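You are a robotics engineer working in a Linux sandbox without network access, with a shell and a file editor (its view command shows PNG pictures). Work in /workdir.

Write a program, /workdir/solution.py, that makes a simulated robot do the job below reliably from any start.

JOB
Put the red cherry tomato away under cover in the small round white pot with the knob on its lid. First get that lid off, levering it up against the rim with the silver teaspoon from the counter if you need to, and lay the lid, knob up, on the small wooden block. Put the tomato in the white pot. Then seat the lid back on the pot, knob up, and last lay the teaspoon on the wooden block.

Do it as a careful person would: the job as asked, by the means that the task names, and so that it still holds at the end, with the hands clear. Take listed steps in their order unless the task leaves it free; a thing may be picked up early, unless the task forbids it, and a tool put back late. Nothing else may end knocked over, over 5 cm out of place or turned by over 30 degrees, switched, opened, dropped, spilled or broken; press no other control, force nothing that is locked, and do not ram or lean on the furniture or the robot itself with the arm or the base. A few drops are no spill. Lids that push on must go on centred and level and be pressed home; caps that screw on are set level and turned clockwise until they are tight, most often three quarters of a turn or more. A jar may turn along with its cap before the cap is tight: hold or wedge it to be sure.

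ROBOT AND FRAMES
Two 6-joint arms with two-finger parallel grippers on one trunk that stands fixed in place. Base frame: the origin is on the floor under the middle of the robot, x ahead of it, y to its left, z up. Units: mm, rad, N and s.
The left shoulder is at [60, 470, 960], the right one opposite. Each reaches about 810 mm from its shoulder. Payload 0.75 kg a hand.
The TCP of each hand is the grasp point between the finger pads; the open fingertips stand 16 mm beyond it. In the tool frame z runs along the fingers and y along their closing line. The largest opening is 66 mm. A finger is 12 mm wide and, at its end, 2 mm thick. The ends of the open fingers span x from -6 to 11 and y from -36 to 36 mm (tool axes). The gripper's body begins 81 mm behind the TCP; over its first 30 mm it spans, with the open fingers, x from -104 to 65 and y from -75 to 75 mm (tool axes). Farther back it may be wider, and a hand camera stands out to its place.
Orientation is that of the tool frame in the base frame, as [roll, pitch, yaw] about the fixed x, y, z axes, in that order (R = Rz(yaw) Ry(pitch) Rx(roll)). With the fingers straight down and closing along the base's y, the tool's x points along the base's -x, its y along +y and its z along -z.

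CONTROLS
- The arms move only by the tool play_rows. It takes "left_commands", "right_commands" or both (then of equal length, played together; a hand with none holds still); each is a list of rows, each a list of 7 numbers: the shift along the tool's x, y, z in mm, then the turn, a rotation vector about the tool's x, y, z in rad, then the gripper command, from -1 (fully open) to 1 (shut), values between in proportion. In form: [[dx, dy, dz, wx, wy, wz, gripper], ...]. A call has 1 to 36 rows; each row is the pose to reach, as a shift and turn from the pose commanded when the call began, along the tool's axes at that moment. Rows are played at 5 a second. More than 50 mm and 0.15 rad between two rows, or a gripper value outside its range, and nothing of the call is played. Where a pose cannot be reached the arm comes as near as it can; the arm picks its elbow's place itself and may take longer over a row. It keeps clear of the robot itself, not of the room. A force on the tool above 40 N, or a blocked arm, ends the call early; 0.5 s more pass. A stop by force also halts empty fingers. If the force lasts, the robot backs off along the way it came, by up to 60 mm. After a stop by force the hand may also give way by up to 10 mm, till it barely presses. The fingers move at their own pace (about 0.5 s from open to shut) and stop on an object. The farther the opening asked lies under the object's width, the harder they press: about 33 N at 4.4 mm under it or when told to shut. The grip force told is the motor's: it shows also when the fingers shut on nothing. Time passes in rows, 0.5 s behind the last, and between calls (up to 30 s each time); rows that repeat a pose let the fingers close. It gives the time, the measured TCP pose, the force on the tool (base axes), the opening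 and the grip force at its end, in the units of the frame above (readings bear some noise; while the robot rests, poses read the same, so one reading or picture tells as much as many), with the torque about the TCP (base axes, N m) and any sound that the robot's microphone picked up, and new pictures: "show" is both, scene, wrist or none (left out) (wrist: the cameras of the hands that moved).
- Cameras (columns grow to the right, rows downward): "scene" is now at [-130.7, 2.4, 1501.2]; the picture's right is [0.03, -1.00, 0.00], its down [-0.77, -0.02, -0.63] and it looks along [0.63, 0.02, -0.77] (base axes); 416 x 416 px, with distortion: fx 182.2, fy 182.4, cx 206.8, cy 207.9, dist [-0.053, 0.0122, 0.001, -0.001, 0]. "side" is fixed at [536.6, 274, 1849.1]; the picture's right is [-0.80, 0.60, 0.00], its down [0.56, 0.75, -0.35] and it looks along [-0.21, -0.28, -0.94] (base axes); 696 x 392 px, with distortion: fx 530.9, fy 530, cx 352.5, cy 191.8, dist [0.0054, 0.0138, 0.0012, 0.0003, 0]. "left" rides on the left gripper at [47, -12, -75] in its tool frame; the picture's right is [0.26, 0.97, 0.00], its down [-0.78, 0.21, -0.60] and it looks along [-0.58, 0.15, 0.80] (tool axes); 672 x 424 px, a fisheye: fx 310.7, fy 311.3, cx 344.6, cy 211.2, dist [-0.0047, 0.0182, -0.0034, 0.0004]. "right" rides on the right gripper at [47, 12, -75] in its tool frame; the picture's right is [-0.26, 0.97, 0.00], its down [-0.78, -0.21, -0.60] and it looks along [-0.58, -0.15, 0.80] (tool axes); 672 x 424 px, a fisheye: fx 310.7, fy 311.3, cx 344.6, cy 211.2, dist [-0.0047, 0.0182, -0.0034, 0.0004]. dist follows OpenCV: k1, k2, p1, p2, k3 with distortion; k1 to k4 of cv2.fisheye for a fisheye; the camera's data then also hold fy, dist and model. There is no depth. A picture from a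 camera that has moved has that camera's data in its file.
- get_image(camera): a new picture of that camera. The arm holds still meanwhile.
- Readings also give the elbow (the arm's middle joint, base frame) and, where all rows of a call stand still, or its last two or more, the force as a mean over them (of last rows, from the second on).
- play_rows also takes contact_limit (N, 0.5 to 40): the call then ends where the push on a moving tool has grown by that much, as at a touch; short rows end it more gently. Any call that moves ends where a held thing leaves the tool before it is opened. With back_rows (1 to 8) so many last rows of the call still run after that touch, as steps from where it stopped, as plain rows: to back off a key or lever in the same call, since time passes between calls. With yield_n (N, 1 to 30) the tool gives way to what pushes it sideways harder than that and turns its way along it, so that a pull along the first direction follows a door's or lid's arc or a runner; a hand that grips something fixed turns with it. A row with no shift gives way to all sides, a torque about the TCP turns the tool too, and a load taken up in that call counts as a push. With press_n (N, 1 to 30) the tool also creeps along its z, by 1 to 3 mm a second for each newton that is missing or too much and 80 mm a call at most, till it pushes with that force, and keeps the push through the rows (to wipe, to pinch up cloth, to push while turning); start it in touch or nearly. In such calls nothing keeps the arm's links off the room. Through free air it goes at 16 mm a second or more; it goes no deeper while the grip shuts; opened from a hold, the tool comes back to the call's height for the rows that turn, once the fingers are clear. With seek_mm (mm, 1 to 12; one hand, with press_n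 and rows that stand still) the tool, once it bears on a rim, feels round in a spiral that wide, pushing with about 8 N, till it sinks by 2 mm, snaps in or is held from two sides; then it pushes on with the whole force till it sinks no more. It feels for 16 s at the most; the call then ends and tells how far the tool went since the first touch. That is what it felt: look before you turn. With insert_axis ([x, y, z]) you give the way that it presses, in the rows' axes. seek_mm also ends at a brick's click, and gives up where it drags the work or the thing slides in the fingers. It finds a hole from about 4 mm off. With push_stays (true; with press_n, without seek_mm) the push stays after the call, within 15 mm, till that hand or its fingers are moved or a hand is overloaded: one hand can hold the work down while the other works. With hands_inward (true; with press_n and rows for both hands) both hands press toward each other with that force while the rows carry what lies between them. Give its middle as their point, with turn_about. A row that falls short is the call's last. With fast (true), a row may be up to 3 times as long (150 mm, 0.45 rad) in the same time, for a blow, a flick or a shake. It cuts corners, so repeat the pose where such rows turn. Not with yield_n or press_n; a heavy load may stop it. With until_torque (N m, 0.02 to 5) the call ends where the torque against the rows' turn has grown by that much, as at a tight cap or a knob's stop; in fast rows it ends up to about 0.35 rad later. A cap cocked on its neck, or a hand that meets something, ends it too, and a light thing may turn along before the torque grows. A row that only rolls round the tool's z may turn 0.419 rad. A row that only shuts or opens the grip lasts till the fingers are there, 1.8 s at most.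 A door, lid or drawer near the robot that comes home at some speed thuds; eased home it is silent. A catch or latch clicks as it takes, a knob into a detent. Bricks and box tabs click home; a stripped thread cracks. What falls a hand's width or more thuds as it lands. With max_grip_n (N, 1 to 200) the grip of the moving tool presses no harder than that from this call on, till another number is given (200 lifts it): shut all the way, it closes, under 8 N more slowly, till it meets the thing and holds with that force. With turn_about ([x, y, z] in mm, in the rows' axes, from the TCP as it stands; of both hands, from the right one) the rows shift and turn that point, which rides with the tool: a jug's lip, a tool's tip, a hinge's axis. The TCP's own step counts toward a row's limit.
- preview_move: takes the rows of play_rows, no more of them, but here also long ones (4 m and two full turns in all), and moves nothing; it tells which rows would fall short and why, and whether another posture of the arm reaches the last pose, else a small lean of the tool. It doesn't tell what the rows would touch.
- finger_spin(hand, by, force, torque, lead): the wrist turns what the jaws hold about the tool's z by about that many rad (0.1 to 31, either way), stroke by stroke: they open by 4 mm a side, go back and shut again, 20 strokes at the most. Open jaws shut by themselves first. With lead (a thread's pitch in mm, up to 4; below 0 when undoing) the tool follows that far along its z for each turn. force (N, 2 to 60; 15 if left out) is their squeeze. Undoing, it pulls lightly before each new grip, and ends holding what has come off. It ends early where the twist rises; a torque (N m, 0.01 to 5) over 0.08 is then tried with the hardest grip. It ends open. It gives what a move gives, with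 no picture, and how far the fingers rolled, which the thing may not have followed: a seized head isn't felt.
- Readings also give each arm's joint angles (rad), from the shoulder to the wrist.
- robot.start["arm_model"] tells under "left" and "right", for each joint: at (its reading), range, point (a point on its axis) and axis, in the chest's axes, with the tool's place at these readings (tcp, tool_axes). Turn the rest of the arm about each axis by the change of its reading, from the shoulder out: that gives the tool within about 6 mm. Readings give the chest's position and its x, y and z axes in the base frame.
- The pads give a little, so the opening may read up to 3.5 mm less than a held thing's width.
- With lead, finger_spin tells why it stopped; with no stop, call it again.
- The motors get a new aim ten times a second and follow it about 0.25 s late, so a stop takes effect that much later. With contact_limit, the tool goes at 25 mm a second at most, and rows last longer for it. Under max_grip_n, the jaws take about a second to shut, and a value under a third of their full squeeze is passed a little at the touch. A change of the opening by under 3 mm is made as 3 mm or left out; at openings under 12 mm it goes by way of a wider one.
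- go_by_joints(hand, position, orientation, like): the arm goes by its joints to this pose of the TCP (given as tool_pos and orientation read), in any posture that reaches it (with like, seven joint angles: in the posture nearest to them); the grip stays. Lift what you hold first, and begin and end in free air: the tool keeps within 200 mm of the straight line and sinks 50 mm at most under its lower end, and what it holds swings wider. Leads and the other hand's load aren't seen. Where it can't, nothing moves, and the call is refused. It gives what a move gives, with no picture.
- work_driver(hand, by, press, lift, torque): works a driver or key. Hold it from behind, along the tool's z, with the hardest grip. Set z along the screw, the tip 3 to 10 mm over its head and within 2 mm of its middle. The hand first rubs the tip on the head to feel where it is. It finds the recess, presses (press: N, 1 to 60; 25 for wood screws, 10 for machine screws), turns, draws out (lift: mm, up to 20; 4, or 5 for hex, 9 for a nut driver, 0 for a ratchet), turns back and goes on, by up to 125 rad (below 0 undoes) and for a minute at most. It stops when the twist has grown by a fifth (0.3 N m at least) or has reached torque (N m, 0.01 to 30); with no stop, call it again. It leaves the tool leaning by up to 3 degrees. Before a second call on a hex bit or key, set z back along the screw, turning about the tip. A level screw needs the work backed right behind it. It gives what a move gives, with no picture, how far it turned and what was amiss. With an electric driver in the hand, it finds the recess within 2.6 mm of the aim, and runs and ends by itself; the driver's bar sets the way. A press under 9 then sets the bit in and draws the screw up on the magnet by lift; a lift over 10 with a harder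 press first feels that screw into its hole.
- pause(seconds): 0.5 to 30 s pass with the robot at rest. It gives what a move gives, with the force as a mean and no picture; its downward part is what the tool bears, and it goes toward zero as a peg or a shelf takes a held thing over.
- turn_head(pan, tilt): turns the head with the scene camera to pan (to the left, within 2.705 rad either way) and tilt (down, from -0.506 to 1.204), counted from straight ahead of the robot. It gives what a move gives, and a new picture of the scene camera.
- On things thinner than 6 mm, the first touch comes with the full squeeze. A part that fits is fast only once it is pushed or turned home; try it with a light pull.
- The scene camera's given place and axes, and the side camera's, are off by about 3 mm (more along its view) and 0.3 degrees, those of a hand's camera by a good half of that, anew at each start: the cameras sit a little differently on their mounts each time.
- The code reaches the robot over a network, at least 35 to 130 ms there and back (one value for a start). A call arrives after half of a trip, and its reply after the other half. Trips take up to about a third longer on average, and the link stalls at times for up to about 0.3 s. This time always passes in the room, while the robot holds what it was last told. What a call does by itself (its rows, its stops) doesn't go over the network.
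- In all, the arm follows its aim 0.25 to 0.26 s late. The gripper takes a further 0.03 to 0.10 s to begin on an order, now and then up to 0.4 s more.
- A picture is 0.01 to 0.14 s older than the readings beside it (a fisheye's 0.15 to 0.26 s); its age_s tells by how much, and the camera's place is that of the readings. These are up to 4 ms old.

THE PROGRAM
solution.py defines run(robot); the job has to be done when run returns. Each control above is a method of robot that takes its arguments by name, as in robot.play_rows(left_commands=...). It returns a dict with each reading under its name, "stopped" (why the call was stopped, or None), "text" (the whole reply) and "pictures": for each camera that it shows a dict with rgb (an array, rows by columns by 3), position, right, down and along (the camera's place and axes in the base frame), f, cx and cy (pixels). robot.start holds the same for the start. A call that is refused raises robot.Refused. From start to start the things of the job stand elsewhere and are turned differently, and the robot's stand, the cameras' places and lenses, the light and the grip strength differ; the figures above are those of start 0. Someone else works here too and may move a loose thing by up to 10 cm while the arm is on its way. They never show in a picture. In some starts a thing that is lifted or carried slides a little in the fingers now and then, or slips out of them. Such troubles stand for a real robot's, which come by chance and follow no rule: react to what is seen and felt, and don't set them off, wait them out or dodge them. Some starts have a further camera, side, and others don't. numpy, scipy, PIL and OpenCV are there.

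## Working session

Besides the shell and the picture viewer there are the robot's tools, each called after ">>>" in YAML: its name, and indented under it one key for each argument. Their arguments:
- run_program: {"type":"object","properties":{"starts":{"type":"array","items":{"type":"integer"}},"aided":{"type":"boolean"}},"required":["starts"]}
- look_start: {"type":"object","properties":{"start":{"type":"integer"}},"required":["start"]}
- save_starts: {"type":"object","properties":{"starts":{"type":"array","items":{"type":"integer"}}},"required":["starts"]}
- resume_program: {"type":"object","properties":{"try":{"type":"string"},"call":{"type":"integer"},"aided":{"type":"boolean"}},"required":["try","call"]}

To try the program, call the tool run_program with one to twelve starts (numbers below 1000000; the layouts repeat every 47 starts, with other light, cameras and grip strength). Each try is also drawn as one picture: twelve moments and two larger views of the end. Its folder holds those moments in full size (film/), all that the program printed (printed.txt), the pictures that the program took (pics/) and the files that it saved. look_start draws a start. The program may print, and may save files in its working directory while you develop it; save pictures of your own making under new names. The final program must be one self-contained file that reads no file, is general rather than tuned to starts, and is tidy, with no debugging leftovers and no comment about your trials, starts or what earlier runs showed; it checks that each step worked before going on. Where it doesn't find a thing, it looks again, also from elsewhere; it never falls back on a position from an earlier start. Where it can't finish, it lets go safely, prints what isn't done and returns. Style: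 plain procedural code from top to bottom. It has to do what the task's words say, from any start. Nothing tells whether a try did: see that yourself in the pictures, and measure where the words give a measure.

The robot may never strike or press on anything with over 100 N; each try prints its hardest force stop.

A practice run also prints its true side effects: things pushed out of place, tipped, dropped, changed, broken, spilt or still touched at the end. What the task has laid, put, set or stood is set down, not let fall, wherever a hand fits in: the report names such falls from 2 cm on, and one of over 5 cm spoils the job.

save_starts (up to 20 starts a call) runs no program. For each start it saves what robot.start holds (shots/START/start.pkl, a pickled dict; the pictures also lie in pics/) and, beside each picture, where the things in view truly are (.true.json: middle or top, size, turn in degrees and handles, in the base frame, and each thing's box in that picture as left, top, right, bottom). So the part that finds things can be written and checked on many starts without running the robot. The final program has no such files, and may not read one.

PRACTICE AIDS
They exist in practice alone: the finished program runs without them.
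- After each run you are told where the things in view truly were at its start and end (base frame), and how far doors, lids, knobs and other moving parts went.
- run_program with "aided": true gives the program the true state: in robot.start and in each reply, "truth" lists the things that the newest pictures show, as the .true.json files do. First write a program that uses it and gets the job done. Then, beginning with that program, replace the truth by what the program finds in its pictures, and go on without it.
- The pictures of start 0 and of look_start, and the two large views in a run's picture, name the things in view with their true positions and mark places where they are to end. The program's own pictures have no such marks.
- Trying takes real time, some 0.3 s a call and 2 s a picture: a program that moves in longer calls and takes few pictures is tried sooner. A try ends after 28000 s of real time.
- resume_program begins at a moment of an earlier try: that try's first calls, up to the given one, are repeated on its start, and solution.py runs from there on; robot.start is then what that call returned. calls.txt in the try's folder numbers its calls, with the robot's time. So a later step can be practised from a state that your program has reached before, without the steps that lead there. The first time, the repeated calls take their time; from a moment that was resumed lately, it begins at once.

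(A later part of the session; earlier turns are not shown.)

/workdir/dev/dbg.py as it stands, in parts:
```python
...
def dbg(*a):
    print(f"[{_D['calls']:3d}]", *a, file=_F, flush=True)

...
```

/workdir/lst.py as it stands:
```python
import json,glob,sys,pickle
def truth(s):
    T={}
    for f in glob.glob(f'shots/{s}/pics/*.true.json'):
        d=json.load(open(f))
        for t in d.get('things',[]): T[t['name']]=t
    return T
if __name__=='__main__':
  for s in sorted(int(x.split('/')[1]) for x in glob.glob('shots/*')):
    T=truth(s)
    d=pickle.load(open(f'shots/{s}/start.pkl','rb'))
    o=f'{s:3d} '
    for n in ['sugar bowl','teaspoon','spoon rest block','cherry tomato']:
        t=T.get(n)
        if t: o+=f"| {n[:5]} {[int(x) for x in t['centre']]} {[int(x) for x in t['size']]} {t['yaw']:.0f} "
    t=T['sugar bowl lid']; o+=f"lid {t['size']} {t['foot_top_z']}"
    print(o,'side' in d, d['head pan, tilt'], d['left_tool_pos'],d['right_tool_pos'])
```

```bash
cd /workdir && cat dev/dbg.py && cat dev/sheet.py && cat dev/feas.py
```

```text
# ======================================================== development logging
import pickle as _pickle, copy as _copy, time as _time, traceback as _tb
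np.set_printoptions(suppress=True, linewidth=220)
_NM = {'pot': 'sugar bowl', 'block': 'spoon rest block', 'tomato': 'cherry tomato', 'spoon': 'teaspoon', 'crock': 'salt crock', 'lid': 'sugar bowl lid'}
_D = {'views': [], 'truth': {}, 'calls': 0, 'moves': []}
_F = open('dbg.txt', 'w')
def dbg(*a):
    print(f"[{_D['calls']:3d}]", *a, file=_F, flush=True)

class _Robot:
    def __init__(self, robot):
        self._r = robot; self.start = robot.start; self.Refused = robot.Refused; self._t(robot.start)
    def _t(self, r):
        for x in r.get('truth') or []: _D['truth'][x['name']] = x
    def __getattr__(self, n):
        f = getattr(self._r, n)
        def g(**kw):
            r = f(**kw); _D['calls'] += 1; self._t(r)
            if r.get('stopped'): dbg('   STOPPED', r['stopped'], '|', r['text'][:300].replace('\n', ' '))
            for k in r:
                if 'sound' in k and r[k]: dbg('   SOUND', r[k])
            return r
        return g

def _wrap(name, before=None, after=None):
    f = globals()[name]
    def g(*a, **k):
        if before: before(*a, **k)
        r = f(*a, **k)
        if after: after(r, *a, **k)
        return r
    globals()[name] = g

def _snap():
    return _copy.deepcopy({k: ({a: b for a, b in v.items() if a not in ('pictures', 'truth', 'arm_model')} if k == 'readings' else v) for k, v in STATE.items() if k != 'robot'})

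def _tv(view, camera):
    view['id'] = len(_D['views'])
    pic = {k: view[k] for k in ('position', 'right', 'down', 'along', 'f', 'fy', 'cx', 'cy', 'dist', 'model')}
    _D['views'].append({'camera': camera, 'pic': pic, 'png': cv2.imencode('.png', np.asarray(view['rgb']))[1], 'state': _snap(), 'truth': _copy.deepcopy(_D['truth']), 'fits': [], 'call': _D['calls']})
    dbg(f"VIEW {view['id']} {camera}", *( [true_pose(camera)[0].round(1), f"lean {180-np.degrees(tilt(true_pose(camera)[1])):.0f}"] if camera in HANDS else []))
_wrap('take_view', after=_tv)

def _terr(name, pose):
    t = _D['truth'].get(_NM[name])
    if not t: return ''
    c = pose[0] + pose[1] @ [0, 0, t['size'][2] / 2 if name != 'spoon' else 3.5]
    o = f"err {(c - t['centre']).round(1)}"
    if name in HALF_TURNS: o += f" {(np.degrees(heading(pose[1][:,0]))-t['yaw']+90*HALF_TURNS[name])%(180*HALF_TURNS[name])-90*HALF_TURNS[name]:.0f}deg"
    return o

def _draw(view, name, pose, ok):
    if 'id' in view:
        _D['views'][view['id']]['fits'].append((name, project(view, outline(shape(name), pose, view['eye'], 90)[0]), ok))

def _learn(r, view, name, fitted, floor):
    _draw(view, name, STATE['poses'][name] if r else fitted['pose'], r)
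    dbg(f"   {name:6s} q{fitted['quality']:.2f} s{fitted['share']:.2f} at {STATE['poses'][name][0].round(1)}", _terr(name, STATE['poses'][name]), '' if r else 'REJECTED')
_wrap('learn', after=_learn)

def _fit(r, view, image, free, name, guess, cov):
    _D['fit'] = r
_wrap('fit', after=_fit)

def _hold(r, view):
    n = STATE['held']; f = _D['fit']; _draw(view, n, pose_of(n), True)
    g = compose(STATE['in_hand'], (GRIPS[n]['height'] * UP, np.eye(3)))[0]
    dbg(f"   HOLD {n}", f and f"q{f['quality']:.2f} s{f['share']:.2f}", 'grip pt', g.round(1), 'up', STATE['in_hand'][1][:, 2].round(3), f"tilt {np.degrees(tilt(pose_of(n)[1])):.1f}", 'at', pose_of(n)[0].round(1), _terr(n, pose_of(n)), 'w', opening(STATE['holder']))
_wrap('check_hold', after=_hold)

def _follow(r, hand, path, step):
    p = tool_pose(hand, path[-1])[0]; R = STATE['readings']
    e = (true_joints(hand) - path[-1]) * 1000
    dbg(f"  move {hand} n{len(path)} to {p.round(1)} e {(true_pose(hand)[0]-p).round(1)} dq {e.round().astype(int)} s {STATE['senses'][hand].astype(int)} F {np.round(R[hand+'_ft_force'])}")
    _D['moves'].append((hand, read_joints(hand), STATE['aims'][hand].copy(), STATE['senses'][hand].copy(), path[-1] - STATE['offsets'][hand][:6], len(path), True, STATE['held']))
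_wrap('follow', after=_follow)
_wrap('set_fingers', after=lambda r, hand, gap, force=25: dbg(f"  fingers {hand} {gap:.0f} -> {opening(hand)} f {STATE['readings'][hand+'_grip_force']}"))
_wrap('tomato_in_pot', after=lambda r: dbg('IN POT', r))
_wrap('stopover', after=lambda r, *a: dbg('STOPOVER', r[0].round()))
_wrap('choose_hold', after=lambda r, *a: dbg('CHOOSE', a[0], a[2], f"{r[0]:.2f}", r[1], np.degrees(r[2:]).round()))
for _n in ('pick_up', 'line_up', 'set_down', 'find', 'recover', 'feel_around', 'touch_down', 'seat_on_pot', 'put_in_pot'):
    if _n in globals(): _wrap(_n, before=lambda *a, _n=_n: dbg(_n.upper(), *[x for x in a if isinstance(x, (str, list))][:2]))

_run = run
def run(robot):
    t0 = _time.process_time()
    try:
        _run(_Robot(robot))
    except Exception:
        dbg(_tb.format_exc()); print(_tb.format_exc()[-600:])
    finally:
        dbg('END', STATE['readings'].get('clock'), 'cpu', round(_time.process_time() - t0), {h: (STATE['offsets'][h] * ([1000] * 6 + [1] * 3)).round() for h in HANDS})
        _D.pop('fit', None)
        _pickle.dump(_D, open('log.pkl', 'wb'))

_print = print
def print(*a, **k):
    _print(*a, **k)
    if not k: dbg('PRINT', *a)
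import sys,pickle,cv2,numpy as np
# usage: sheet.py run out ncols scale [ids]
run,out,nc,sc=sys.argv[1],sys.argv[2],int(sys.argv[3]),float(sys.argv[4])
ims=[]
def one(run,i,D):
    v=D['views'][i]; im=cv2.imdecode(v['png'],1)[:,:,::-1].copy()
    k=min(672/im.shape[1],424/im.shape[0])*sc
    im=cv2.resize(im,None,fx=k,fy=k,interpolation=cv2.INTER_AREA if k<1 else cv2.INTER_CUBIC)
    for n,px,ok in v['fits']:
        for p in px:
            if np.all(abs(p)<5000): cv2.circle(im,tuple(((p+.5)*k-.5).round().astype(int).tolist()),0 if sc<1.2 else 1,(0,255,0) if ok else (255,0,255),-1)
    c=np.zeros((int(424*sc)+1,int(672*sc)+1,3),np.uint8); c[:im.shape[0],:im.shape[1]]=im
    cv2.putText(c,f"{run[:14]} {i} {v['camera'][0]}",(4,14),0,.45,(0,255,255)); return c
if run=='-':
    for a in sys.argv[5:]:
        r,ids=a.split(':'); D=pickle.load(open(f'/workdir/runs/{r}/log.pkl','rb'))
        ims+=[one(r,int(i),D) for i in ids.split(',')]
else:
    D=pickle.load(open(f'/workdir/runs/{run}/log.pkl','rb'))
    ims=[one(run,i,D) for i in ([int(a) for a in sys.argv[5:]] or range(len(D['views'])))]
while len(ims)%nc: ims.append(0*ims[0])
cv2.imwrite(out,np.vstack([np.hstack(ims[i:i+nc]) for i in range(0,len(ims),nc)]))
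import sys,time,pickle; sys.path.insert(0,'/workdir/dev'); sys.path.insert(0,'/workdir')
for p in ('p1','p2','p3'): exec(open(f'/workdir/src/{p}.py').read())
from lst import truth
import types
np.set_printoptions(suppress=True,linewidth=200)
NM={'pot':'sugar bowl','block':'spoon rest block','tomato':'cherry tomato','spoon':'teaspoon','crock':'salt crock'}
for s in range(20):
    d=pickle.load(open(f'/workdir/shots/{s}/start.pkl','rb'));T=truth(s)
    begin(types.SimpleNamespace(start=d))
    for n in NM:
        if NM[n] in T: t=T[NM[n]]; stands_at(n,(np.array(t['centre']),about_z(np.radians(t['yaw']))),COUNTER)
    STATE["front"] = min((pose[0] + np.concatenate(shape(name)) @ pose[1].T)[:, 0].min() for name, pose in STATE["poses"].items())
    o=f"{s:2d} front {STATE['front']:.0f}"; t0=time.time()
    for name,goal in (('lid','block'),('tomato','pot'),('lid','pot'),('spoon','block')):
        o+=f' | {name}'
        for hop in range(3):
            pose=pose_of(name); c,*hold=choose_hold(name,pose,goal)
            o+=f" {hold[0][0]}{np.degrees(hold[1:]).round().astype(int)}{c:.1f}"
            if c==np.inf: break
            STATE.update(held=name,holder=hold[0],in_hand=compose(inverse(hold_pose(name,pose,*hold)),pose),covered=STATE['covered'] and name!='lid'); STATE['poses'].pop(name,None)
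            if c<STOPOVER_COST:
                tool=easiest(hold[0],goal_poses(name,goal,hold[0],STATE['in_hand']),name,(goal,))[1]
                if name=='tomato': o+=f" lean {180-np.degrees(tilt(tool[1])):.0f}"
                elif goal=='pot': STATE['covered']=True
                else: stands_at(name,compose(tool,STATE['in_hand']),955)
                STATE['held']=None; break
            try: tool=stopover(name,goal)
            except RuntimeError as e: o+=str(e); break
            p=compose(tool,STATE['in_hand']); stands_at(name,p,COUNTER); STATE['held']=None
            o+=f" ->{p[0][:2].round()}@{np.degrees(heading(p[1][:,0])):.0f}"
    print(o,round(time.time()-t0,1),flush=True)
```

```bash
cd /workdir && cat > dev/build.sh <<'E'
#!/bin/bash
cd /workdir
if [ "$1" = final ]; then cat src/p1.py src/p2.py src/p3.py > solution.py; else cat src/p1.py src/p2.py src/p3.py dev/dbg.py > solution.py; fi
python3 -c "import ast;ast.parse(open('/workdir/solution.py').read())" && wc -l solution.py
E
chmod +x dev/build.sh && dev/build.sh && timeout 500 python3 dev/feas.py
```

```text
1126 solution.py
 0 front 367 | lid l[ 0 30]1.1 | tomato r[ 0 35]1.4 lean 45 | lid l[ 0 30]1.1 | spoon l[180 -15]2.6 0.7
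 1 front 377 | lid l[ 0 40]1.4 | tomato r[0 0]1.0 lean 54 | lid l[ 0 40]1.4 | spoon r[ 0 20]10.4 ->[417.   0.]@90 l[180  20]1.0 1.6
 2 front 288 | lid l[ 0 20]0.8 | tomato r[0 0]0.7 lean 36 | lid l[ 0 20]0.8 | spoon l[0 5]0.2 0.6
 3 front 360 | lid l[ 0 30]1.1 | tomato r[0 0]0.9 lean 48 | lid l[ 0 30]1.1 | spoon r[180  20]10.5 ->[400.   0.]@-75 l[ 0 15]1.1 1.8
 4 front 386 | lid l[ 0 20]0.7 | tomato r[0 0]1.1 lean 60 | lid l[ 0 20]0.7 | spoon l[0 0]1.2 0.5
 5 front 356 | lid l[ 0 15]0.5 | tomato r[0 0]1.0 lean 57 | lid l[ 0 15]0.5 | spoon l[180   0]1.0 0.5
 6 front 424 | lid l[ 0 35]1.3 | tomato r[ 0 20]1.8 lean 60 | lid l[ 0 35]1.2 | spoon r[ 0 30]10.7 ->[464. -80.]@105 l[180  35]2.5 1.2
 7 front 298 | lid l[ 0 15]0.5 | tomato r[0 0]0.6 lean 36 | lid l[ 0 15]0.5 | spoon l[180  40]2.0 0.9
 8 front 385 | lid l[ 0 20]0.7 | tomato r[0 0]1.0 lean 60 | lid l[ 0 20]0.7 | spoon l[ 0 10]0.8 0.6
 9 front 368 | lid l[ 0 25]0.9 | tomato r[0 0]1.0 lean 54 | lid l[ 0 25]0.9 | spoon l[180  50]3.0 0.7
10 front 428 | lid l[ 0 50]2.0 | tomato r[ 0 20]1.3 lean 54 | lid l[ 0 50]2.0 | spoon r[180  20]10.5 ->[468. -60.]@-75 l[ 0 40]2.3 1.2
11 front 343 | lid l[ 0 10]0.5 | tomato r[ 0 10]1.1 lean 54 | lid l[ 0 10]0.5 | spoon l[ 0 20]1.1 0.6
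12 front 323 | lid l[0 5]0.2 | tomato l[ 0 45]0.9 lean 0 | lid l[0 5]0.2 | spoon r[180  20]10.4 ->[363.  40.]@-90 l[0 0]0.3 1.7
13 front 357 | lid l[ 0 15]0.5 | tomato r[ 0 20]1.3 lean 57 | lid l[ 0 15]0.5 | spoon l[ 0 20]1.1 0.5
14 front 363 | lid l[ 0 15]0.5 | tomato r[0 0]1.7 lean 60 | lid l[ 0 15]0.5 | spoon l[0 0]0.1 0.5
15 front 310 | lid l[0 5]0.2 | tomato l[ 0 30]0.5 lean 0 | lid l[0 5]0.2 | spoon l[0 0]0.1 0.4
16 front 376 | lid l[ 0 25]0.9 | tomato r[0 0]0.9 lean 54 | lid l[ 0 25]0.9 | spoon l[180  40]2.7 0.7
17 front 284 | lid l[ 0 20]0.7 | tomato r[0 0]0.7 lean 42 | lid l[ 0 20]0.7 | spoon l[  0 -25]2.0 0.9
18 front 305 | lid l[ 0 10]0.5 | tomato r[0 0]0.9 lean 51 | lid l[ 0 10]0.5 | spoon l[180   0]0.1 0.6
19 front 300 | lid l[0 5]0.2 | tomato l[ 0 45]0.9 lean 0 | lid l[0 5]0.2 | spoon r[180  20]10.5 ->[340.  40.]@-105 l[0 0]0.1 1.8
```

>>> run_program:
  starts: [0,1,2,4,9,12]
  aided: true

```text
start 0: the program ran to its end; ended at 185 s after 93 calls; force stops 0; side effects: none; picture: runs/008_start0/film.png
truly, at the start (base frame, mm): sugar bowl lid middle [490.0, 29.0, 991.0], turned -90.0 degrees; spoon rest block middle [441.0, 204.0, 935.0], turned 8.0 degrees; cherry tomato middle [532.0, -206.0, 929.0], turned 57.0 degrees; sugar bowl middle [490.0, 29.0, 947.0], turned -90.0 degrees; teaspoon middle [400.0, -41.0, 918.0], turned -90.0 degrees; canister lid middle [650.0, -180.0, 1042.0], turned -90.0 degrees; salt crock middle [650.0, -180.0, 974.0], turned -90.0 degrees
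truly, at the end (base frame, mm): sugar bowl lid middle [442.0, 204.0, 973.0], turned -76.0 degrees; spoon rest block middle [441.0, 204.0, 935.0], turned 8.0 degrees; cherry tomato middle [503.0, 23.0, 937.0], turned -12.0 degrees; sugar bowl middle [491.0, 30.0, 947.0], turned -91.0 degrees; teaspoon middle [400.0, -41.0, 918.0], turned -90.0 degrees; front right burner knob middle [278.0, 520.0, 855.0], turned to 0.0 degrees (shut 0.0, open 180.0); back right burner knob middle [278.0, 620.0, 855.0], turned to 0.0 degrees (shut 0.0, open 180.0)
truly, parts that move: front right burner knob turns from 0 (shut) to 180 (open) degrees: 0 at the start, 0 to 0 on the way, 0 at the end; back right burner knob turns from 0 (shut) to 180 (open) degrees: 0 at the start, 0 to 0 on the way, 0 at the end; wide chest top drawer slides from 0 (shut) to 418 (open) mm: 0 at the start, 0 to 0 on the way, 0 at the end
putting the tomato in the pot: the right arm was stopped: stopped in row 12 (right hand): the held thing left the tool; the commanded pose is now the measured one
putting the tomato in the pot: cannot find the tomato
putting the tomato in the pot: cannot find the tomato
putting the tomato in the pot: cannot find the tomato
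not done: putting the tomato in the pot

start 1: the program ran to its end; ended at 219 s after 102 calls; force stops 0; side effects: none; picture: runs/008_start1/film.png
truly, at the start (base frame, mm): sugar bowl lid middle [540.0, 31.0, 991.0], turned -90.0 degrees; spoon rest block middle [544.0, 199.0, 935.0], turned 113.0 degrees; cherry tomato middle [458.0, -266.0, 929.0], turned -75.0 degrees; sugar bowl middle [540.0, 31.0, 947.0], turned -90.0 degrees; teaspoon middle [446.0, -64.0, 918.0], turned 19.0 degrees
truly, at the end (base frame, mm): sugar bowl lid middle [540.0, 30.0, 991.0], turned -92.0 degrees; spoon rest block middle [542.0, 198.0, 935.0], turned 114.0 degrees; cherry tomato middle [546.0, 47.0, 937.0], turned -44.0 degrees; sugar bowl middle [540.0, 31.0, 947.0], turned -89.0 degrees; teaspoon middle [543.0, 199.0, 958.0], turned 132.0 degrees; front right burner knob middle [328.0, 520.0, 855.0], turned to 0.0 degrees (shut 0.0, open 180.0); back right burner knob middle [328.0, 620.0, 855.0], turned to 0.0 degrees (shut 0.0, open 180.0)
truly, parts that move: front right burner knob turns from 0 (shut) to 180 (open) degrees: 0 at the start, 0 to 0 on the way, 0 at the end; back right burner knob turns from 0 (shut) to 180 (open) degrees: 0 at the start, 0 to 0 on the way, 0 at the end; wide chest top drawer slides from 0 (shut) to 418 (open) mm: 0 at the start, 0 to 0 on the way, 0 at the end

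start 2: the program ran to its end; ended at 201 s after 101 calls; force stops 0; side effects: none; picture: runs/008_start2/film.png
truly, at the start (base frame, mm): sugar bowl lid middle [440.0, 38.0, 991.0], turned -90.0 degrees; spoon rest block middle [367.0, 261.0, 935.0], turned -21.0 degrees; cherry tomato middle [409.0, -138.0, 929.0], turned 37.0 degrees; sugar bowl middle [440.0, 38.0, 947.0], turned -90.0 degrees; teaspoon middle [335.0, 1.0, 918.0], turned -78.0 degrees; canister lid middle [600.0, -171.0, 1042.0], turned -90.0 degrees
truly, at the end (base frame, mm): sugar bowl lid middle [441.0, 39.0, 991.0], turned -92.0 degrees; spoon rest block middle [365.0, 258.0, 935.0], turned -21.0 degrees; cherry tomato middle [444.0, 53.0, 937.0], turned 110.0 degrees; sugar bowl middle [442.0, 39.0, 947.0], turned -88.0 degrees; teaspoon middle [368.0, 255.0, 958.0], turned -38.0 degrees; front right burner knob middle [228.0, 570.0, 855.0], turned to 0.0 degrees (shut 0.0, open 180.0); back right burner knob middle [228.0, 670.0, 855.0], turned to 0.0 degrees (shut 0.0, open 180.0); canister lid middle [600.0, -171.0, 1042.0], turned -90.0 degrees
truly, parts that move: front right burner knob turns from 0 (shut) to 180 (open) degrees: 0 at the start, 0 to 0 on the way, 0 at the end; back right burner knob turns from 0 (shut) to 180 (open) degrees: 0 at the start, 0 to 0 on the way, 0 at the end; wide chest top drawer slides from 0 (shut) to 418 (open) mm: 0 at the start, 0 to 0 on the way, 0 at the end
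laying the teaspoon on the block: the left arm was stopped: stopped in row 6 (left hand): the held thing left the tool; the commanded pose is now the measured one

start 4: the program ran to its end; ended at 193 s after 91 calls; force stops 0; side effects: sugar bowl was pushed out of place; picture: runs/008_start4/film.png
truly, at the start (base frame, mm): sugar bowl lid middle [490.0, 97.0, 991.0], turned -90.0 degrees; spoon rest block middle [465.0, 238.0, 935.0], turned 54.0 degrees; cherry tomato middle [401.0, -230.0, 929.0], turned -51.0 degrees; sugar bowl middle [490.0, 97.0, 947.0], turned -90.0 degrees; teaspoon middle [405.0, 44.0, 918.0], turned -95.0 degrees
truly, at the end (base frame, mm): sugar bowl lid middle [549.0, 133.0, 991.0], turned -67.0 degrees; spoon rest block middle [459.0, 275.0, 935.0], turned 49.0 degrees; cherry tomato middle [540.0, 147.0, 937.0], turned -16.0 degrees; sugar bowl middle [549.0, 132.0, 947.0], turned -67.0 degrees; teaspoon middle [460.0, 272.0, 958.0], turned 32.0 degrees; front right burner knob middle [278.0, 620.0, 855.0], turned to 0.0 degrees (shut 0.0, open 180.0); back right burner knob middle [278.0, 720.0, 855.0], turned to 0.0 degrees (shut 0.0, open 180.0)
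truly, parts that move: front right burner knob turns from 0 (shut) to 180 (open) degrees: 0 at the start, 0 to 0 on the way, 0 at the end; back right burner knob turns from 0 (shut) to 180 (open) degrees: 0 at the start, 0 to 0 on the way, 0 at the end; wide chest top drawer slides from 0 (shut) to 418 (open) mm: 0 at the start, 0 to 0 on the way, 0 at the end; wide chest middle drawer slides from 0 (shut) to 418 (open) mm: 0 at the start, 0 to 0 on the way, 0 at the end

start 9: the program ran to its end; ended at 233 s after 107 calls; force stops 0; side effects: none; picture: runs/008_start9/film.png
truly, at the start (base frame, mm): sugar bowl lid middle [490.0, 74.0, 991.0], turned -90.0 degrees; spoon rest block middle [469.0, 257.0, 935.0], turned -101.0 degrees; cherry tomato middle [481.0, -192.0, 929.0], turned 168.0 degrees; sugar bowl middle [490.0, 74.0, 947.0], turned -90.0 degrees; teaspoon middle [439.0, -44.0, 918.0], turned -175.0 degrees
truly, at the end (base frame, mm): sugar bowl lid middle [489.0, 73.0, 991.0], turned -87.0 degrees; spoon rest block middle [476.0, 257.0, 935.0], turned -101.0 degrees; cherry tomato middle [481.0, 64.0, 936.0], turned 81.0 degrees; sugar bowl middle [490.0, 74.0, 947.0], turned -90.0 degrees; teaspoon middle [477.0, 257.0, 958.0], turned -83.0 degrees; front right burner knob middle [278.0, 570.0, 855.0], turned to 0.0 degrees (shut 0.0, open 180.0); back right burner knob middle [278.0, 670.0, 855.0], turned to 0.0 degrees (shut 0.0, open 180.0)
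truly, parts that move: front right burner knob turns from 0 (shut) to 180 (open) degrees: 0 at the start, 0 to 0 on the way, 0 at the end; back right burner knob turns from 0 (shut) to 180 (open) degrees: 0 at the start, 0 to 0 on the way, 0 at the end; wide chest top drawer slides from 0 (shut) to 418 (open) mm: 0 at the start, 0 to 0 on the way, 0 at the end; wide chest middle drawer slides from 0 (shut) to 418 (open) mm: 0 at the start, 0 to 0 on the way, 0 at the end

start 12: the program ran to its end; ended at 208 s after 97 calls; force stops 0; side effects: none; picture: runs/008_start12/film.png
truly, at the start (base frame, mm): sugar bowl lid middle [440.0, 131.0, 991.0], turned -90.0 degrees; spoon rest block middle [400.0, 272.0, 935.0], turned -108.0 degrees; cherry tomato middle [493.0, -69.0, 929.0], turned 171.0 degrees; sugar bowl middle [440.0, 131.0, 947.0], turned -90.0 degrees; teaspoon middle [380.0, -27.0, 918.0], turned -140.0 degrees; canister lid middle [600.0, -79.0, 1042.0], turned -90.0 degrees
truly, at the end (base frame, mm): sugar bowl lid middle [439.0, 128.0, 991.0], turned -89.0 degrees; spoon rest block middle [402.0, 271.0, 935.0], turned -108.0 degrees; cherry tomato middle [454.0, 121.0, 937.0], turned -151.0 degrees; sugar bowl middle [440.0, 129.0, 947.0], turned -89.0 degrees; teaspoon middle [404.0, 269.0, 958.0], turned -91.0 degrees; front right burner knob middle [228.0, 570.0, 855.0], turned to 0.0 degrees (shut 0.0, open 180.0); back right burner knob middle [228.0, 670.0, 855.0], turned to 0.0 degrees (shut 0.0, open 180.0)
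truly, parts that move: front right burner knob turns from 0 (shut) to 180 (open) degrees: 0 at the start, 0 to 0 on the way, 0 at the end; back right burner knob turns from 0 (shut) to 180 (open) degrees: 0 at the start, 0 to 0 on the way, 0 at the end; wide chest top drawer slides from 0 (shut) to 418 (open) mm: 0 at the start, 0 to 0 on the way, 0 at the end; wide chest middle drawer slides from 0 (shut) to 418 (open) mm: 0 at the start, 0 to 0 on the way, 0 at the end
```

```bash
cd /workdir && cat runs/008_start4/dbg.txt | cut -c1-200
```

```text
[  0] FIND ['pot', 'block', 'tomato', 'crock', 'spoon']
[  2] VIEW 0 scene
[  2]    pot    q1.00 s1.00 at [495.8 101.7 915. ] err [5.8 4.7 0.5] 
[  2]    block  q1.00 s1.00 at [471.4 243.5 915. ] err [ 6.4  5.5 -0. ] -0deg 
[  2]    tomato q0.90 s1.00 at [ 405.4 -225.5  915. ] err [ 4.4  4.5 -0.5] 
[  2]    crock  q1.00 s1.00 at [ 653.6 -108.4  915. ]  
[  2]    spoon  q0.98 s1.00 at [409.6  48.8 915. ] err [4.6 4.8 0.5] 0deg 
[  2] PICK_UP lid block
[  2] CHOOSE lid block 0.71 left [ 0. 20.]
[  3]   fingers left 48 -> 48.0 f 0.1
[  4]   move left n14 to [ 442.2  147.  1095. ] e [ 0.7  1.4 -0.4] dq [ 4  2 -3 -2  6  5] s [-1  1 -1 -1 -1  1] F [-15.  11.  -9.]
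[  5] VIEW 1 left [ 442.8  148.3 1094.5] lean 20
[  5]    pot    q0.99 s0.93 at [493.8 104.7 915. ] err [3.8 7.7 0.5] 
[  5]    block  q0.89 s0.42 at [469.8 245.3 915. ] err [ 4.8  7.3 -0. ] 0deg 
[  5]    spoon  q0.93 s0.59 at [409.5  49.7 915. ] err [4.5 5.7 0.5] 0deg 
[  5]    tomato q0.81 s0.24 at [ 405.5 -224.6  915. ] err [ 4.5  5.4 -0.5] 
[  6]   move left n3 to [ 484.8  111.8 1046.6] e [-1.6 -0.4  0.9] dq [-2 -6  7  0 -4  3] s [ 1  1 -1 -1 -1 -1] F [-17.  13. -10.]
[  7] VIEW 2 left [ 483.2  111.3 1047.5] lean 20
[  7]    pot    q0.98 s0.75 at [495.5 102.3 915.1] err [5.5 5.3 0.6] 
[  7]    tomato q0.91 s0.42 at [ 405.6 -224.2  915. ] err [ 4.6  5.8 -0.5] 
[  8]   move left n6 to [ 494.6  103.2 1013.7] e [ 0.2  0.2 -2.1] dq [ 2  3  1 -5  0  4] s [ 1  1  1 -1 -1 -1] F [ 0. -2.  6.]
[  9]   fingers left 0 -> 18.6 f 22.7
[ 10]   move left n5 to [ 495.9  104.  1035.9] e [-0.1  0.8 -2.2] dq [ 1  4  0  0  5 -2] s [ 1  1 -1 -1  1 -1] F [-18.  15.  -9.]
[ 11] VIEW 3 left [ 495.8  104.8 1033.7] lean 19
[ 11]    HOLD lid q0.89 s0.37 grip pt [1.3 0.  7.4] up [-0.348  0.004 -0.938] tilt 1.0 at [496.2 104.2 994.7] err [6.5 5.1 0.7] w 18.6
[ 11] LINE_UP lid block
[ 12]   move left n10 to [ 374.9  150.1 1028.9] e [-0.9 -1.  -0.6] dq [-3 -1  4 -1 -6  2] s [-1  1  1  1 -1 -1] F [ 3. -3.  5.]
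[ 13] VIEW 4 left [ 373.9  149.1 1028.2] lean 20
[ 13]    HOLD lid q0.97 s0.67 grip pt [ 1.  -0.4  7.3] up [-0.365  0.003 -0.931] tilt 0.9 at [374.8 148.3 989.6] err [6.1 4.2 1.6] w 18.6
[ 13]    block  q0.91 s0.54 at [471.9 243.1 914.9] err [ 6.9  5.2 -0.1] -0deg 
[ 13]    spoon  q0.93 s0.50 at [410.4  49.1 915. ] err [5.4 5.1 0.5] -0deg 
[ 13]    tomato q0.86 s1.00 at [ 405.1 -224.4  915. ] err [ 4.1  5.6 -0.5] 
[ 14]   move left n6 to [ 470.   244.7 1015.5] e [ 1.1 -0.6 -0.1] dq [ 0  4 -5  1  1  2] s [ 1  1 -1 -1 -1  1] F [-4.  3. -0.]
[ 15] VIEW 5 left [ 471.2  244.1 1015.4] lean 21
[ 15]    HOLD lid q0.98 s0.74 grip pt [ 0.5 -0.5  6.7] up [-0.363  0.002 -0.932] tilt 0.2 at [472.8 242.8 977.5] err [5.8 4.8 0.5] w 18.6
[ 15]    block  q0.86 s0.39 at [472.9 243.1 914.8] err [ 7.9  5.1 -0.2] -0deg 
[ 15]    pot    q0.92 s0.54 at [496.7 102.1 915.2] err [6.7 5.1 0.7] 
[ 15]    spoon  q0.95 s0.56 at [411.5  48.3 915. ] err [6.5 4.3 0.5] -1deg 
[ 15] SET_DOWN
[ 15] TOUCH_DOWN left
[ 16]   move left n5 to [471.7 244.5 988.7] e [ 1.4 -0.   4.9] dq [ 3 -6 -5 -3  0  0] s [ 1  1  1 -1 -1 -1] F [ 4. -2. 14.]
[ 17]   fingers left 48 -> 47.7 f 0.0
[ 18]   move left n5 to [ 463.2  249.2 1012.3] e [-0.5  0.4 -0.6] dq [ 2  2 -1 -4  6  0] s [ 1 -1 -1 -1  1 -1] F [ 1.  0. -8.]
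[ 19]   move left n3 to [ 421.8  268.6 1058.6] e [ 0.8 -0.4 -0.5] dq [ 1  1  1 -2 -6  1] s [-1 -1  1  1  1 -1] F [14. -8.  4.]
[ 20] VIEW 6 left [ 422.6  268.2 1058.1] lean 21
[ 20]    lid    q0.99 s0.93 at [473.9 243.4 955.1] err [6.9 6.3 0.1] 
[ 20]    block  q0.96 s0.70 at [473.3 243.  914.7] err [ 8.3  5.  -0.3] -0deg 
[ 20]    pot    q0.87 s0.36 at [497.  101.9 915.2] err [7.1 4.9 0.7] 
[ 20]    spoon  q0.98 s1.00 at [411.9  47.9 914.9] err [6.9 3.9 0.4] -1deg 
[ 20] PICK_UP tomato pot
[ 20] CHOOSE tomato pot 1.28 right [0. 0.]
[ 21]   move left n10 to [ 290.   451.2 1155. ] e [ 0.2 -0.9  0.1] dq [-4  1 -1  0  0  1] s [ 1 -1 -1 -1  1  1] F [ 1. -1. -8.]
[ 23]   fingers right 52 -> 52.1 f 0.1
[ 24]   move right n11 to [ 376.4 -247.1 1038.6] e [ 1.  -0.1  4.9] dq [-1 -7 -7 -2  1  2] s [ 1  1 -1  1 -1 -1] F [-12.  -9.  -5.]
[ 25] VIEW 7 right [ 377.4 -247.2 1043.5] lean 1
[ 25]    tomato q0.94 s1.00 at [ 404.4 -227.5  915. ] err [ 3.4  2.5 -0.5] 
[ 26]   move right n4 to [ 406.  -226.4  973.6] e [ 1.7 -1.1  5. ] dq [ -1 -11  -1  -7  -4  -3] s [-1  1  1 -1 -1 -1] F [-2. -2.  3.]
[ 27] VIEW 8 right [ 407.7 -227.5  978.6] lean 1
[ 27]    tomato q0.92 s1.00 at [ 404.4 -226.8  915. ] err [ 3.4  3.2 -0.5] 
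[ 28]   move right n7 to [ 406.  -225.7  938.6] e [ 3.4 -0.9  4.8] dq [-4 -7 -7 -6 -1 -1] s [ 1  1  1 -1 -1  1] F [ 2. -1.  5.]
[ 29]   move right n2 to [ 404.3 -225.3  936.2] e [ 2.8 -0.8  4.1] dq [-2 -5 -6 -8  1 -1] s [ 1  1  1  1 -1  1] F [4. 1. 6.]
[ 30]   fingers right 0 -> 28.2 f 3.1
[ 31]   move right n5 to [ 406.7 -225.7  963.6] e [1.  0.5 3. ] dq [ 1 -3 -6 -3  3  1] s [ 1 -1 -1  1  1  1] F [ 1. -0. -8.]
[ 32] VIEW 9 right [ 407.7 -225.2  966.6] lean 1
[ 32]    HOLD tomato q0.80 s0.61 grip pt [ 2.8  2.2 11.9] up [-0.01  -0.009 -1.   ] tilt 0.4 at [ 404.5 -225.1  941.1] err [ 3.4  3.9 -2.4] w 28.2
[ 32] LINE_UP tomato pot
[ 33]   move right n12 to [ 573.    -4.8 1018.2] e [ 2.5 -2.1  3.6] dq [ -4   0 -12 -20  11  10] s [ 1  1 -1  1 -1 -1] F [-16. -14.  -1.]
[ 34] VIEW 10 right [ 575.5   -6.8 1021.9] lean 60
[ 34]    HOLD tomato q0.79 s0.61 grip pt [ 3.6  1.1 12.5] up [-0.009 -0.009 -1.   ] tilt 59.4 at [ 587.3   10.2 1005.6] err [ 4.2  1.  -0.6] w 28.2
[ 34]    pot    q0.64 s0.25 at [494.6  99.2 915. ] err [4.6 2.2 0.5] 
[ 34]    lid    q0.74 s0.53 at [475.  242.1 955. ] err [8.  5.1 0. ] 
[ 35]   move right n7 to [ 481.9   83.3 1022.8] e [ 3.2 -1.5  2.4] dq [ -5   1  -9   4   6 -16] s [ 1  1 -1 -1 -1  1] F [ -8. -12.   0.]
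[ 36] VIEW 11 right [ 485.1   81.9 1025.2] lean 60
[ 36]    HOLD tomato q0.60 s0.63 grip pt [ 3.9  1.9 12.7] up [-0.009 -0.009 -1.   ] tilt 59.6 at [ 496.2   99.6 1008.7] err [ 2.2  3.2 -1.5] w 28.2
[ 36]    pot    q0.94 s0.53 at [496.4 101.3 915.1] err [6.4 4.2 0.6] 
[ 36]    lid    q0.77 s1.00 at [477.  257.2 955. ] err [10.  20.4  0. ] 
[ 37]   move right n9 to [500.3 107.6 983.4] e [ 2.2 -1.8  3.4] dq [ -2  -6   4 -16  -6   0] s [ 1  1 -1 -1 -1  1] F [-16. -22.  -2.]
[ 38]   fingers right 35 -> 35.0 f 0.1
[ 39]   move right n9 to [ 481.9   83.5 1022.9] e [0.1 0.8 0.6] dq [  2   2  -4 -11   0  -2] s [ 1 -1  1  1  1  1] F [16. 20. -1.]
[ 40]   move right n24 to [ 290.  -451.2 1155. ] e [-0.6  0.1  2.4] dq [-2 -8 -2  3 -4 -2] s [-1 -1 -1  1  1 -1] F [ 2.  0. -7.]
[ 42]   fingers left 66 -> 65.7 f 0.0
[ 43]   move left n18 to [ 499.5   81.1 1066.8] e [-0.5 -0.6 -2.3] dq [ 0  1  6 -4 -4  4] s [-1  1 -1 -1 -1 -1] F [-12.  12.  -4.]
[ 44] VIEW 12 left [ 499.    80.5 1064.5] lean 30
[ 44]    pot    q0.98 s0.80 at [497.3 101.4 915.1] err [6.3 4.4 0.6] 
[ 44] IN POT True
[ 44] PICK_UP lid pot
[ 44] CHOOSE lid pot 0.70 left [ 0. 20.]
[ 45]   fingers left 48 -> 47.7 f 0.1
[ 46]   move left n18 to [ 414.8  288.9 1077. ] e [ 0.5 -0.5 -0.7] dq [ 2  5 -4 -5  3 -2] s [ 1 -1  1 -1  1  1] F [10. -6.  4.]
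[ 47] VIEW 13 left [ 415.3  288.4 1076.3] lean 20
[ 47]    lid    q0.99 s0.88 at [476.  245.1 955.3] err [9.  8.3 0.3] 
[ 47]    block  q0.96 s0.79 at [474.3 243.3 914.5] err [ 9.3  5.4 -0.5] -0deg 
[ 47]    pot    q0.86 s0.31 at [498.4 103.1 915.1] err [7.4 6.1 0.6] 
[ 47]    spoon  q0.98 s1.00 at [412.4  48.3 914.9] err [7.4 4.3 0.4] -1deg 
[ 48]   move left n4 to [ 464.5  249.6 1028.9] e [-0.1 -0.1  0.4] dq [ 0  2 -5 -1  7 -2] s [-1  1 -1  1 -1 -1] F [-12.   8.  -4.]
[ 49] VIEW 14 left [ 464.3  249.5 1029.3] lean 20
[ 49]    lid    q1.00 s0.96 at [475.9 243.4 955.4] err [9.  6.5 0.4] 
[ 49]    block  q0.91 s0.52 at [474.2 243.3 914.5] err [ 9.3  5.4 -0.5] -0deg 
[ 49]    pot    q0.89 s0.38 at [498.4 102.7 915.2] err [7.4 5.7 0.7] 
[ 49]    spoon  q0.97 s0.94 at [412.4  48.4 914.9] err [7.4 4.4 0.4] -1deg 
[ 50]   move left n6 to [474.8 243.9 996. ] e [-0.5 -0.8  2.6] dq [-2 -4 -3  1  3 -1] s [-1  1  1  1 -1 -1] F [ 1. -1.  7.]
[ 51]   move left n1 to [475.  244.3 994.8] e [0.  1.1 1.4] dq [ 1 -3 -1  2  3  4] s [ 1  1  1  1 -1 -1] F [ 2. -2.  7.]
[ 52]   fingers left 0 -> 18.6 f 22.7
[ 53]   move left n5 to [ 474.7  246.2 1019.1] e [ 0.2  1.4 -1.5] dq [ 2  3 -1  2  5  0] s [ 1 -1 -1  1  1 -1] F [ -0.  -1. -10.]
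[ 54] VIEW 15 left [ 474.9  247.6 1017.6] lean 19
[ 54]    HOLD lid q0.98 s0.74 grip pt [ 0.3 -0.   6.8] up [-0.352  0.006 -0.936] tilt 1.3 at [476.  246.9 979.6] err [8.3 6.8 0.6] w 18.6
[ 54] LINE_UP lid pot
[ 55]   move left n6 to [ 550.1  225.8 1046.2] e [ 0.2 -0.6 -2.1] dq [-2  6 -5  3  4 -2] s [ 1  1 -1 -1  1  1] F [-21.  10. -11.]
[ 56] VIEW 16 left [ 550.3  225.3 1044. ] lean 20
[ 56]    HOLD lid q0.98 s0.74 grip pt [0.4 0.8 6.4] up [-0.349  0.009 -0.937] tilt 0.2 at [ 552.1  224.6 1006.4] err [9.2 7.6 0.4] w 18.6
[ 56]    pot    q0.91 s0.95 at [498.4 102.8 915.2] err [7.4 5.8 0.7] 
[ 57]   move left n7 to [ 496.4  103.5 1032.8] e [ 0.2  0.1 -0.2] dq [  0   7 -13   2  13   2] s [-1 -1  1  1 -1 -1] F [ 24. -18.   8.]
[ 58] VIEW 17 left [ 496.6  103.6 1032.7] lean 20
[ 58]    HOLD lid q0.88 s0.35 grip pt [0.2 0.7 6.9] up [-0.335  0.007 -0.942] tilt 0.5 at [499.1 102.6 994.6] err [8.9 6.6 1.6] w 18.6
[ 58] TOUCH_DOWN left
[ 59]   move left n5 to [ 496.3  103.8 1007.3] e [ 0.4 -0.3  5.3] dq [ 1 -5 -7 -1  2  3] s [-1 -1  1 -1 -1 -1] F [ 6. -3. -2.]
[ 60] VIEW 18 left [ 496.6  103.5 1012.6] lean 20
[ 60]    HOLD lid None grip pt [0.2 0.7 6.9] up [-0.335  0.007 -0.942] tilt 0.5 at [499.  102.3 974.6] err [9.9 6.4 1.6] w 18.6
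[ 61]   fingers left 48 -> 48.4 f 0.0
[ 62]   move left n5 to [ 490.   109.6 1035.9] e [-0.4 -0.4 -2.2] dq [-1  1  5  0 -4 -1] s [-1 -1 -1 -1  1 -1] F [ 1. -1. -8.]
[ 63]   move left n4 to [ 446.   150.8 1091.7] e [-0.3  1.  -0.4] dq [ 1 -4  7  0 -3  2] s [ 1 -1  1 -1  1  1] F [ 18. -14.   7.]
[ 64] VIEW 19 left [ 445.7  151.8 1091.3] lean 20
[ 64]    pot    q0.90 s0.93 at [498.7 101.9 915. ] err [7.7 4.9 0.5] 
[ 64]    block  q0.91 s0.48 at [474.  243.3 914.4] err [ 9.1  5.3 -0.6] -0deg 
[ 64]    spoon  q0.96 s0.80 at [412.4  48.3 914.9] err [7.4 4.2 0.4] -1deg 
[ 64] PICK_UP spoon block
[ 64] CHOOSE spoon block 1.16 left [0. 0.]
[ 65]   fingers left 30 -> 29.8 f 0.1
[ 66]   move left n11 to [ 415.7   83.1 1031.9] e [ 0.4 -1.  -0.2] dq [  0   8 -13  -1   6  -2] s [-1  1 -1  1  1  1] F [-21.  22. -13.]
[ 67] VIEW 20 left [ 416.2   82.1 1031.7] lean 0
[ 67]    spoon  q0.98 s1.00 at [412.7  47.5 914.9] err [7.7 3.5 0.4] -1deg 
[ 67]    pot    q0.93 s1.00 at [499.  100.5 915. ] err [8.  3.3 0.5] 
[ 68]   move left n3 to [412.6  45.4 966.9] e [ 0.6  0.1 -2.3] dq [ 1  3  1 -1 -3  5] s [-1  1  1  1 -1 -1] F [-2.  4.  3.]
[ 69] VIEW 21 left [413.2  45.5 964.7] lean 0
[ 69]    spoon  q0.96 s0.76 at [412.9  47.2 914.9] err [7.9 3.2 0.4] -1deg 
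[ 69]    pot    q0.90 s0.41 at [499.4 100.2 915. ] err [8.4 3.  0.5] 
[ 69] TOUCH_DOWN left
[ 70]   move left n7 to [412.8  45.1 927.9] e [ 0.4 -0.9  2.4] dq [-1 -2 -4  2  0 -1] s [-1 -1  1  1 -1 -1] F [ 22. -24.   5.]
[ 71]   fingers left 0 -> 9.6 f 21.3
[ 72]   move left n5 to [412.8  44.6 955. ] e [ 0.6 -0.1 -2. ] dq [ 0  7 -7  2  4  0] s [-1  1 -1  1  1 -1] F [-20.  23.  -8.]
[ 73] VIEW 22 left [413.5  44.5 953. ] lean 0
[ 73]    HOLD spoon q0.88 s0.41 grip pt [ 3.7  0.2 12. ] up [-0.003  0.004 -1.   ] tilt 0.3 at [414.   48.2 939. ] err [8.  4.2 1.5] -0deg w 9.6
[ 73] LINE_UP spoon block
[ 75]   move left n34 to [462.2 158.  901.5] e [-1.5 -2.4 28.5] dq [ -5 -43 -21  -3  27  -2] s [ 1  1 -1  1 -1 -1] F [-17.  11.  23.]
[ 76] VIEW 23 left [460.7 155.6 930. ] lean 19
[ 76]    HOLD spoon q0.89 s0.42 grip pt [ 4.6 -1.  12. ] up [ 0.074 -0.019 -0.997] tilt 19.7 at [454.1 155.  916.9] err [ 8.8  3.1 -0.8] 0deg w 9.3
[ 76]    block  q0.57 s0.26 at [474.5 232.4 914.3] err [ 11.5 -37.6  -0.7] 88deg 
[ 77]   move left n27 to [ 375.9  147.7 1002.9] e [-0.2 -1.1 -0.8] dq [-3  5 -5  1  3 -2] s [-1 -1  1  1 -1  1] F [ 16. -15.   4.]
[ 78] VIEW 24 left [ 375.7  146.6 1002.1] lean 4
[ 78]    HOLD spoon q0.86 s0.36 grip pt [ 4.9  0.1 11.5] up [ 0.121 -0.003 -0.993] tilt 2.7 at [370.8 149.5 989. ] err [7.7 4.6 1.5] -0deg w 9.6
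[ 78]    block  q0.69 s0.44 at [475.4 232.3 914.3] err [ 12.5 -37.7  -0.7] 89deg 
[ 79]   move left n9 to [480.8 229.  989.1] e [1.1 1.6 7.5] dq [  3 -12  -6   2   3   3] s [ 1 -1  1  1 -1  1] F [ 18. -10.   6.]
[ 80] VIEW 25 left [481.9 230.6 996.7] lean 6
[ 80]    HOLD spoon q0.88 s0.43 grip pt [ 3.8 -0.4 12.9] up [ 0.116 -0.007 -0.993] tilt 0.6 at [477.3 232.9 982.2] err [ 9.2  3.9 -2.3] 0deg w 9.6
[ 80]    block  q0.88 s0.51 at [471.  273.8 914.8] err [ 8.1  3.9 -0.2] -1deg 
[ 81]   move left n14 to [465.3 174.4 912.1] e [ 2.4 -2.9 28.6] dq [ -2 -49 -15  -2   3   9] s [-1  1 -1 -1  1 -1] F [-29.  19.  14.]
[ 82] VIEW 26 left [467.7 171.5 940.7] lean 21
[ 82]    HOLD spoon q0.80 s0.41 grip pt [ 3.5  0.  11.1] up [ 0.069 -0.008 -0.998] tilt 18.9 at [460.5 170.9 929.3] err [ 8.5  6.4 -2.4] -1deg w 9.3
[ 82]    block  q0.81 s0.29 at [471.9 273.6 914.8] err [10.9  2.7 -0.2] 1deg 
[ 83]   move left n17 to [475.5 275.8 989.7] e [0.6 0.6 1. ] dq [ 2  3 -8 -2  8  0] s [ 1 -1  1  1 -1  1] F [ 21. -10.   3.]
[ 84] VIEW 27 left [476.1 276.5 990.7] lean 4
[ 84]    HOLD spoon q0.69 s0.39 grip pt [ 4.7 -0.1 10.8] up [ 0.074 -0.014 -0.997] tilt 0.4 at [471.5 273.6 978.2] err [ 9.5  4.6 -3.3] -1deg w 9.3
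[ 84]    block  q0.86 s0.31 at [471.4 273.4 914.8] err [10.5  2.5 -0.2] 1deg 
[ 84] SET_DOWN
[ 84] TOUCH_DOWN left
[ 85]   move left n6 to [476.  276.4 963.3] e [0.7 0.3 6.9] dq [  1  -7 -12   0  12  -2] s [ 1  1  1 -1 -1  1] F [10. -4. 20.]
[ 86]   fingers left 30 -> 29.8 f 0.0
[ 87]   move left n5 to [478.8 275.6 995.2] e [-0.1  0.5  0.3] dq [ 1 -1  0 -1  1  2] s [ 1 -1 -1 -1  1  1] F [-0. -1. -9.]
[ 88]   move left n3 to [ 459.4  267.4 1056.9] e [ 1.  -0.4 -0.2] dq [ 1  3 -4 -3  0 -2] s [-1 -1 -1 -1  1 -1] F [ 1.  1. -9.]
[ 89] VIEW 28 left [ 460.4  267.  1056.7] lean 4
[ 89]    spoon  q0.89 s1.00 at [469.9 274.5 955. ] err [9.9 2.5 0.5] -0deg 
[ 89]    block  q0.91 s0.64 at [472.  273.3 914.7] err [13.  -1.6 -0.3] -0deg 
[ 90]   move left n11 to [ 290.   451.2 1155. ] e [ 0.3 -0.2  0.2] dq [-1  2 -2  0  2 -1] s [ 1 -1  1  1  1  1] F [12. -3.  9.]
[ 91] END 193.1 cpu 14 {'left': array([-13.,   4.,  -1.,  54., -56.,  34.,   0.,  -0.,  -0.]), 'right': array([-12.,   1.,   3.,  13., -10., -49.,  -0.,  -0.,  -1.])}
```

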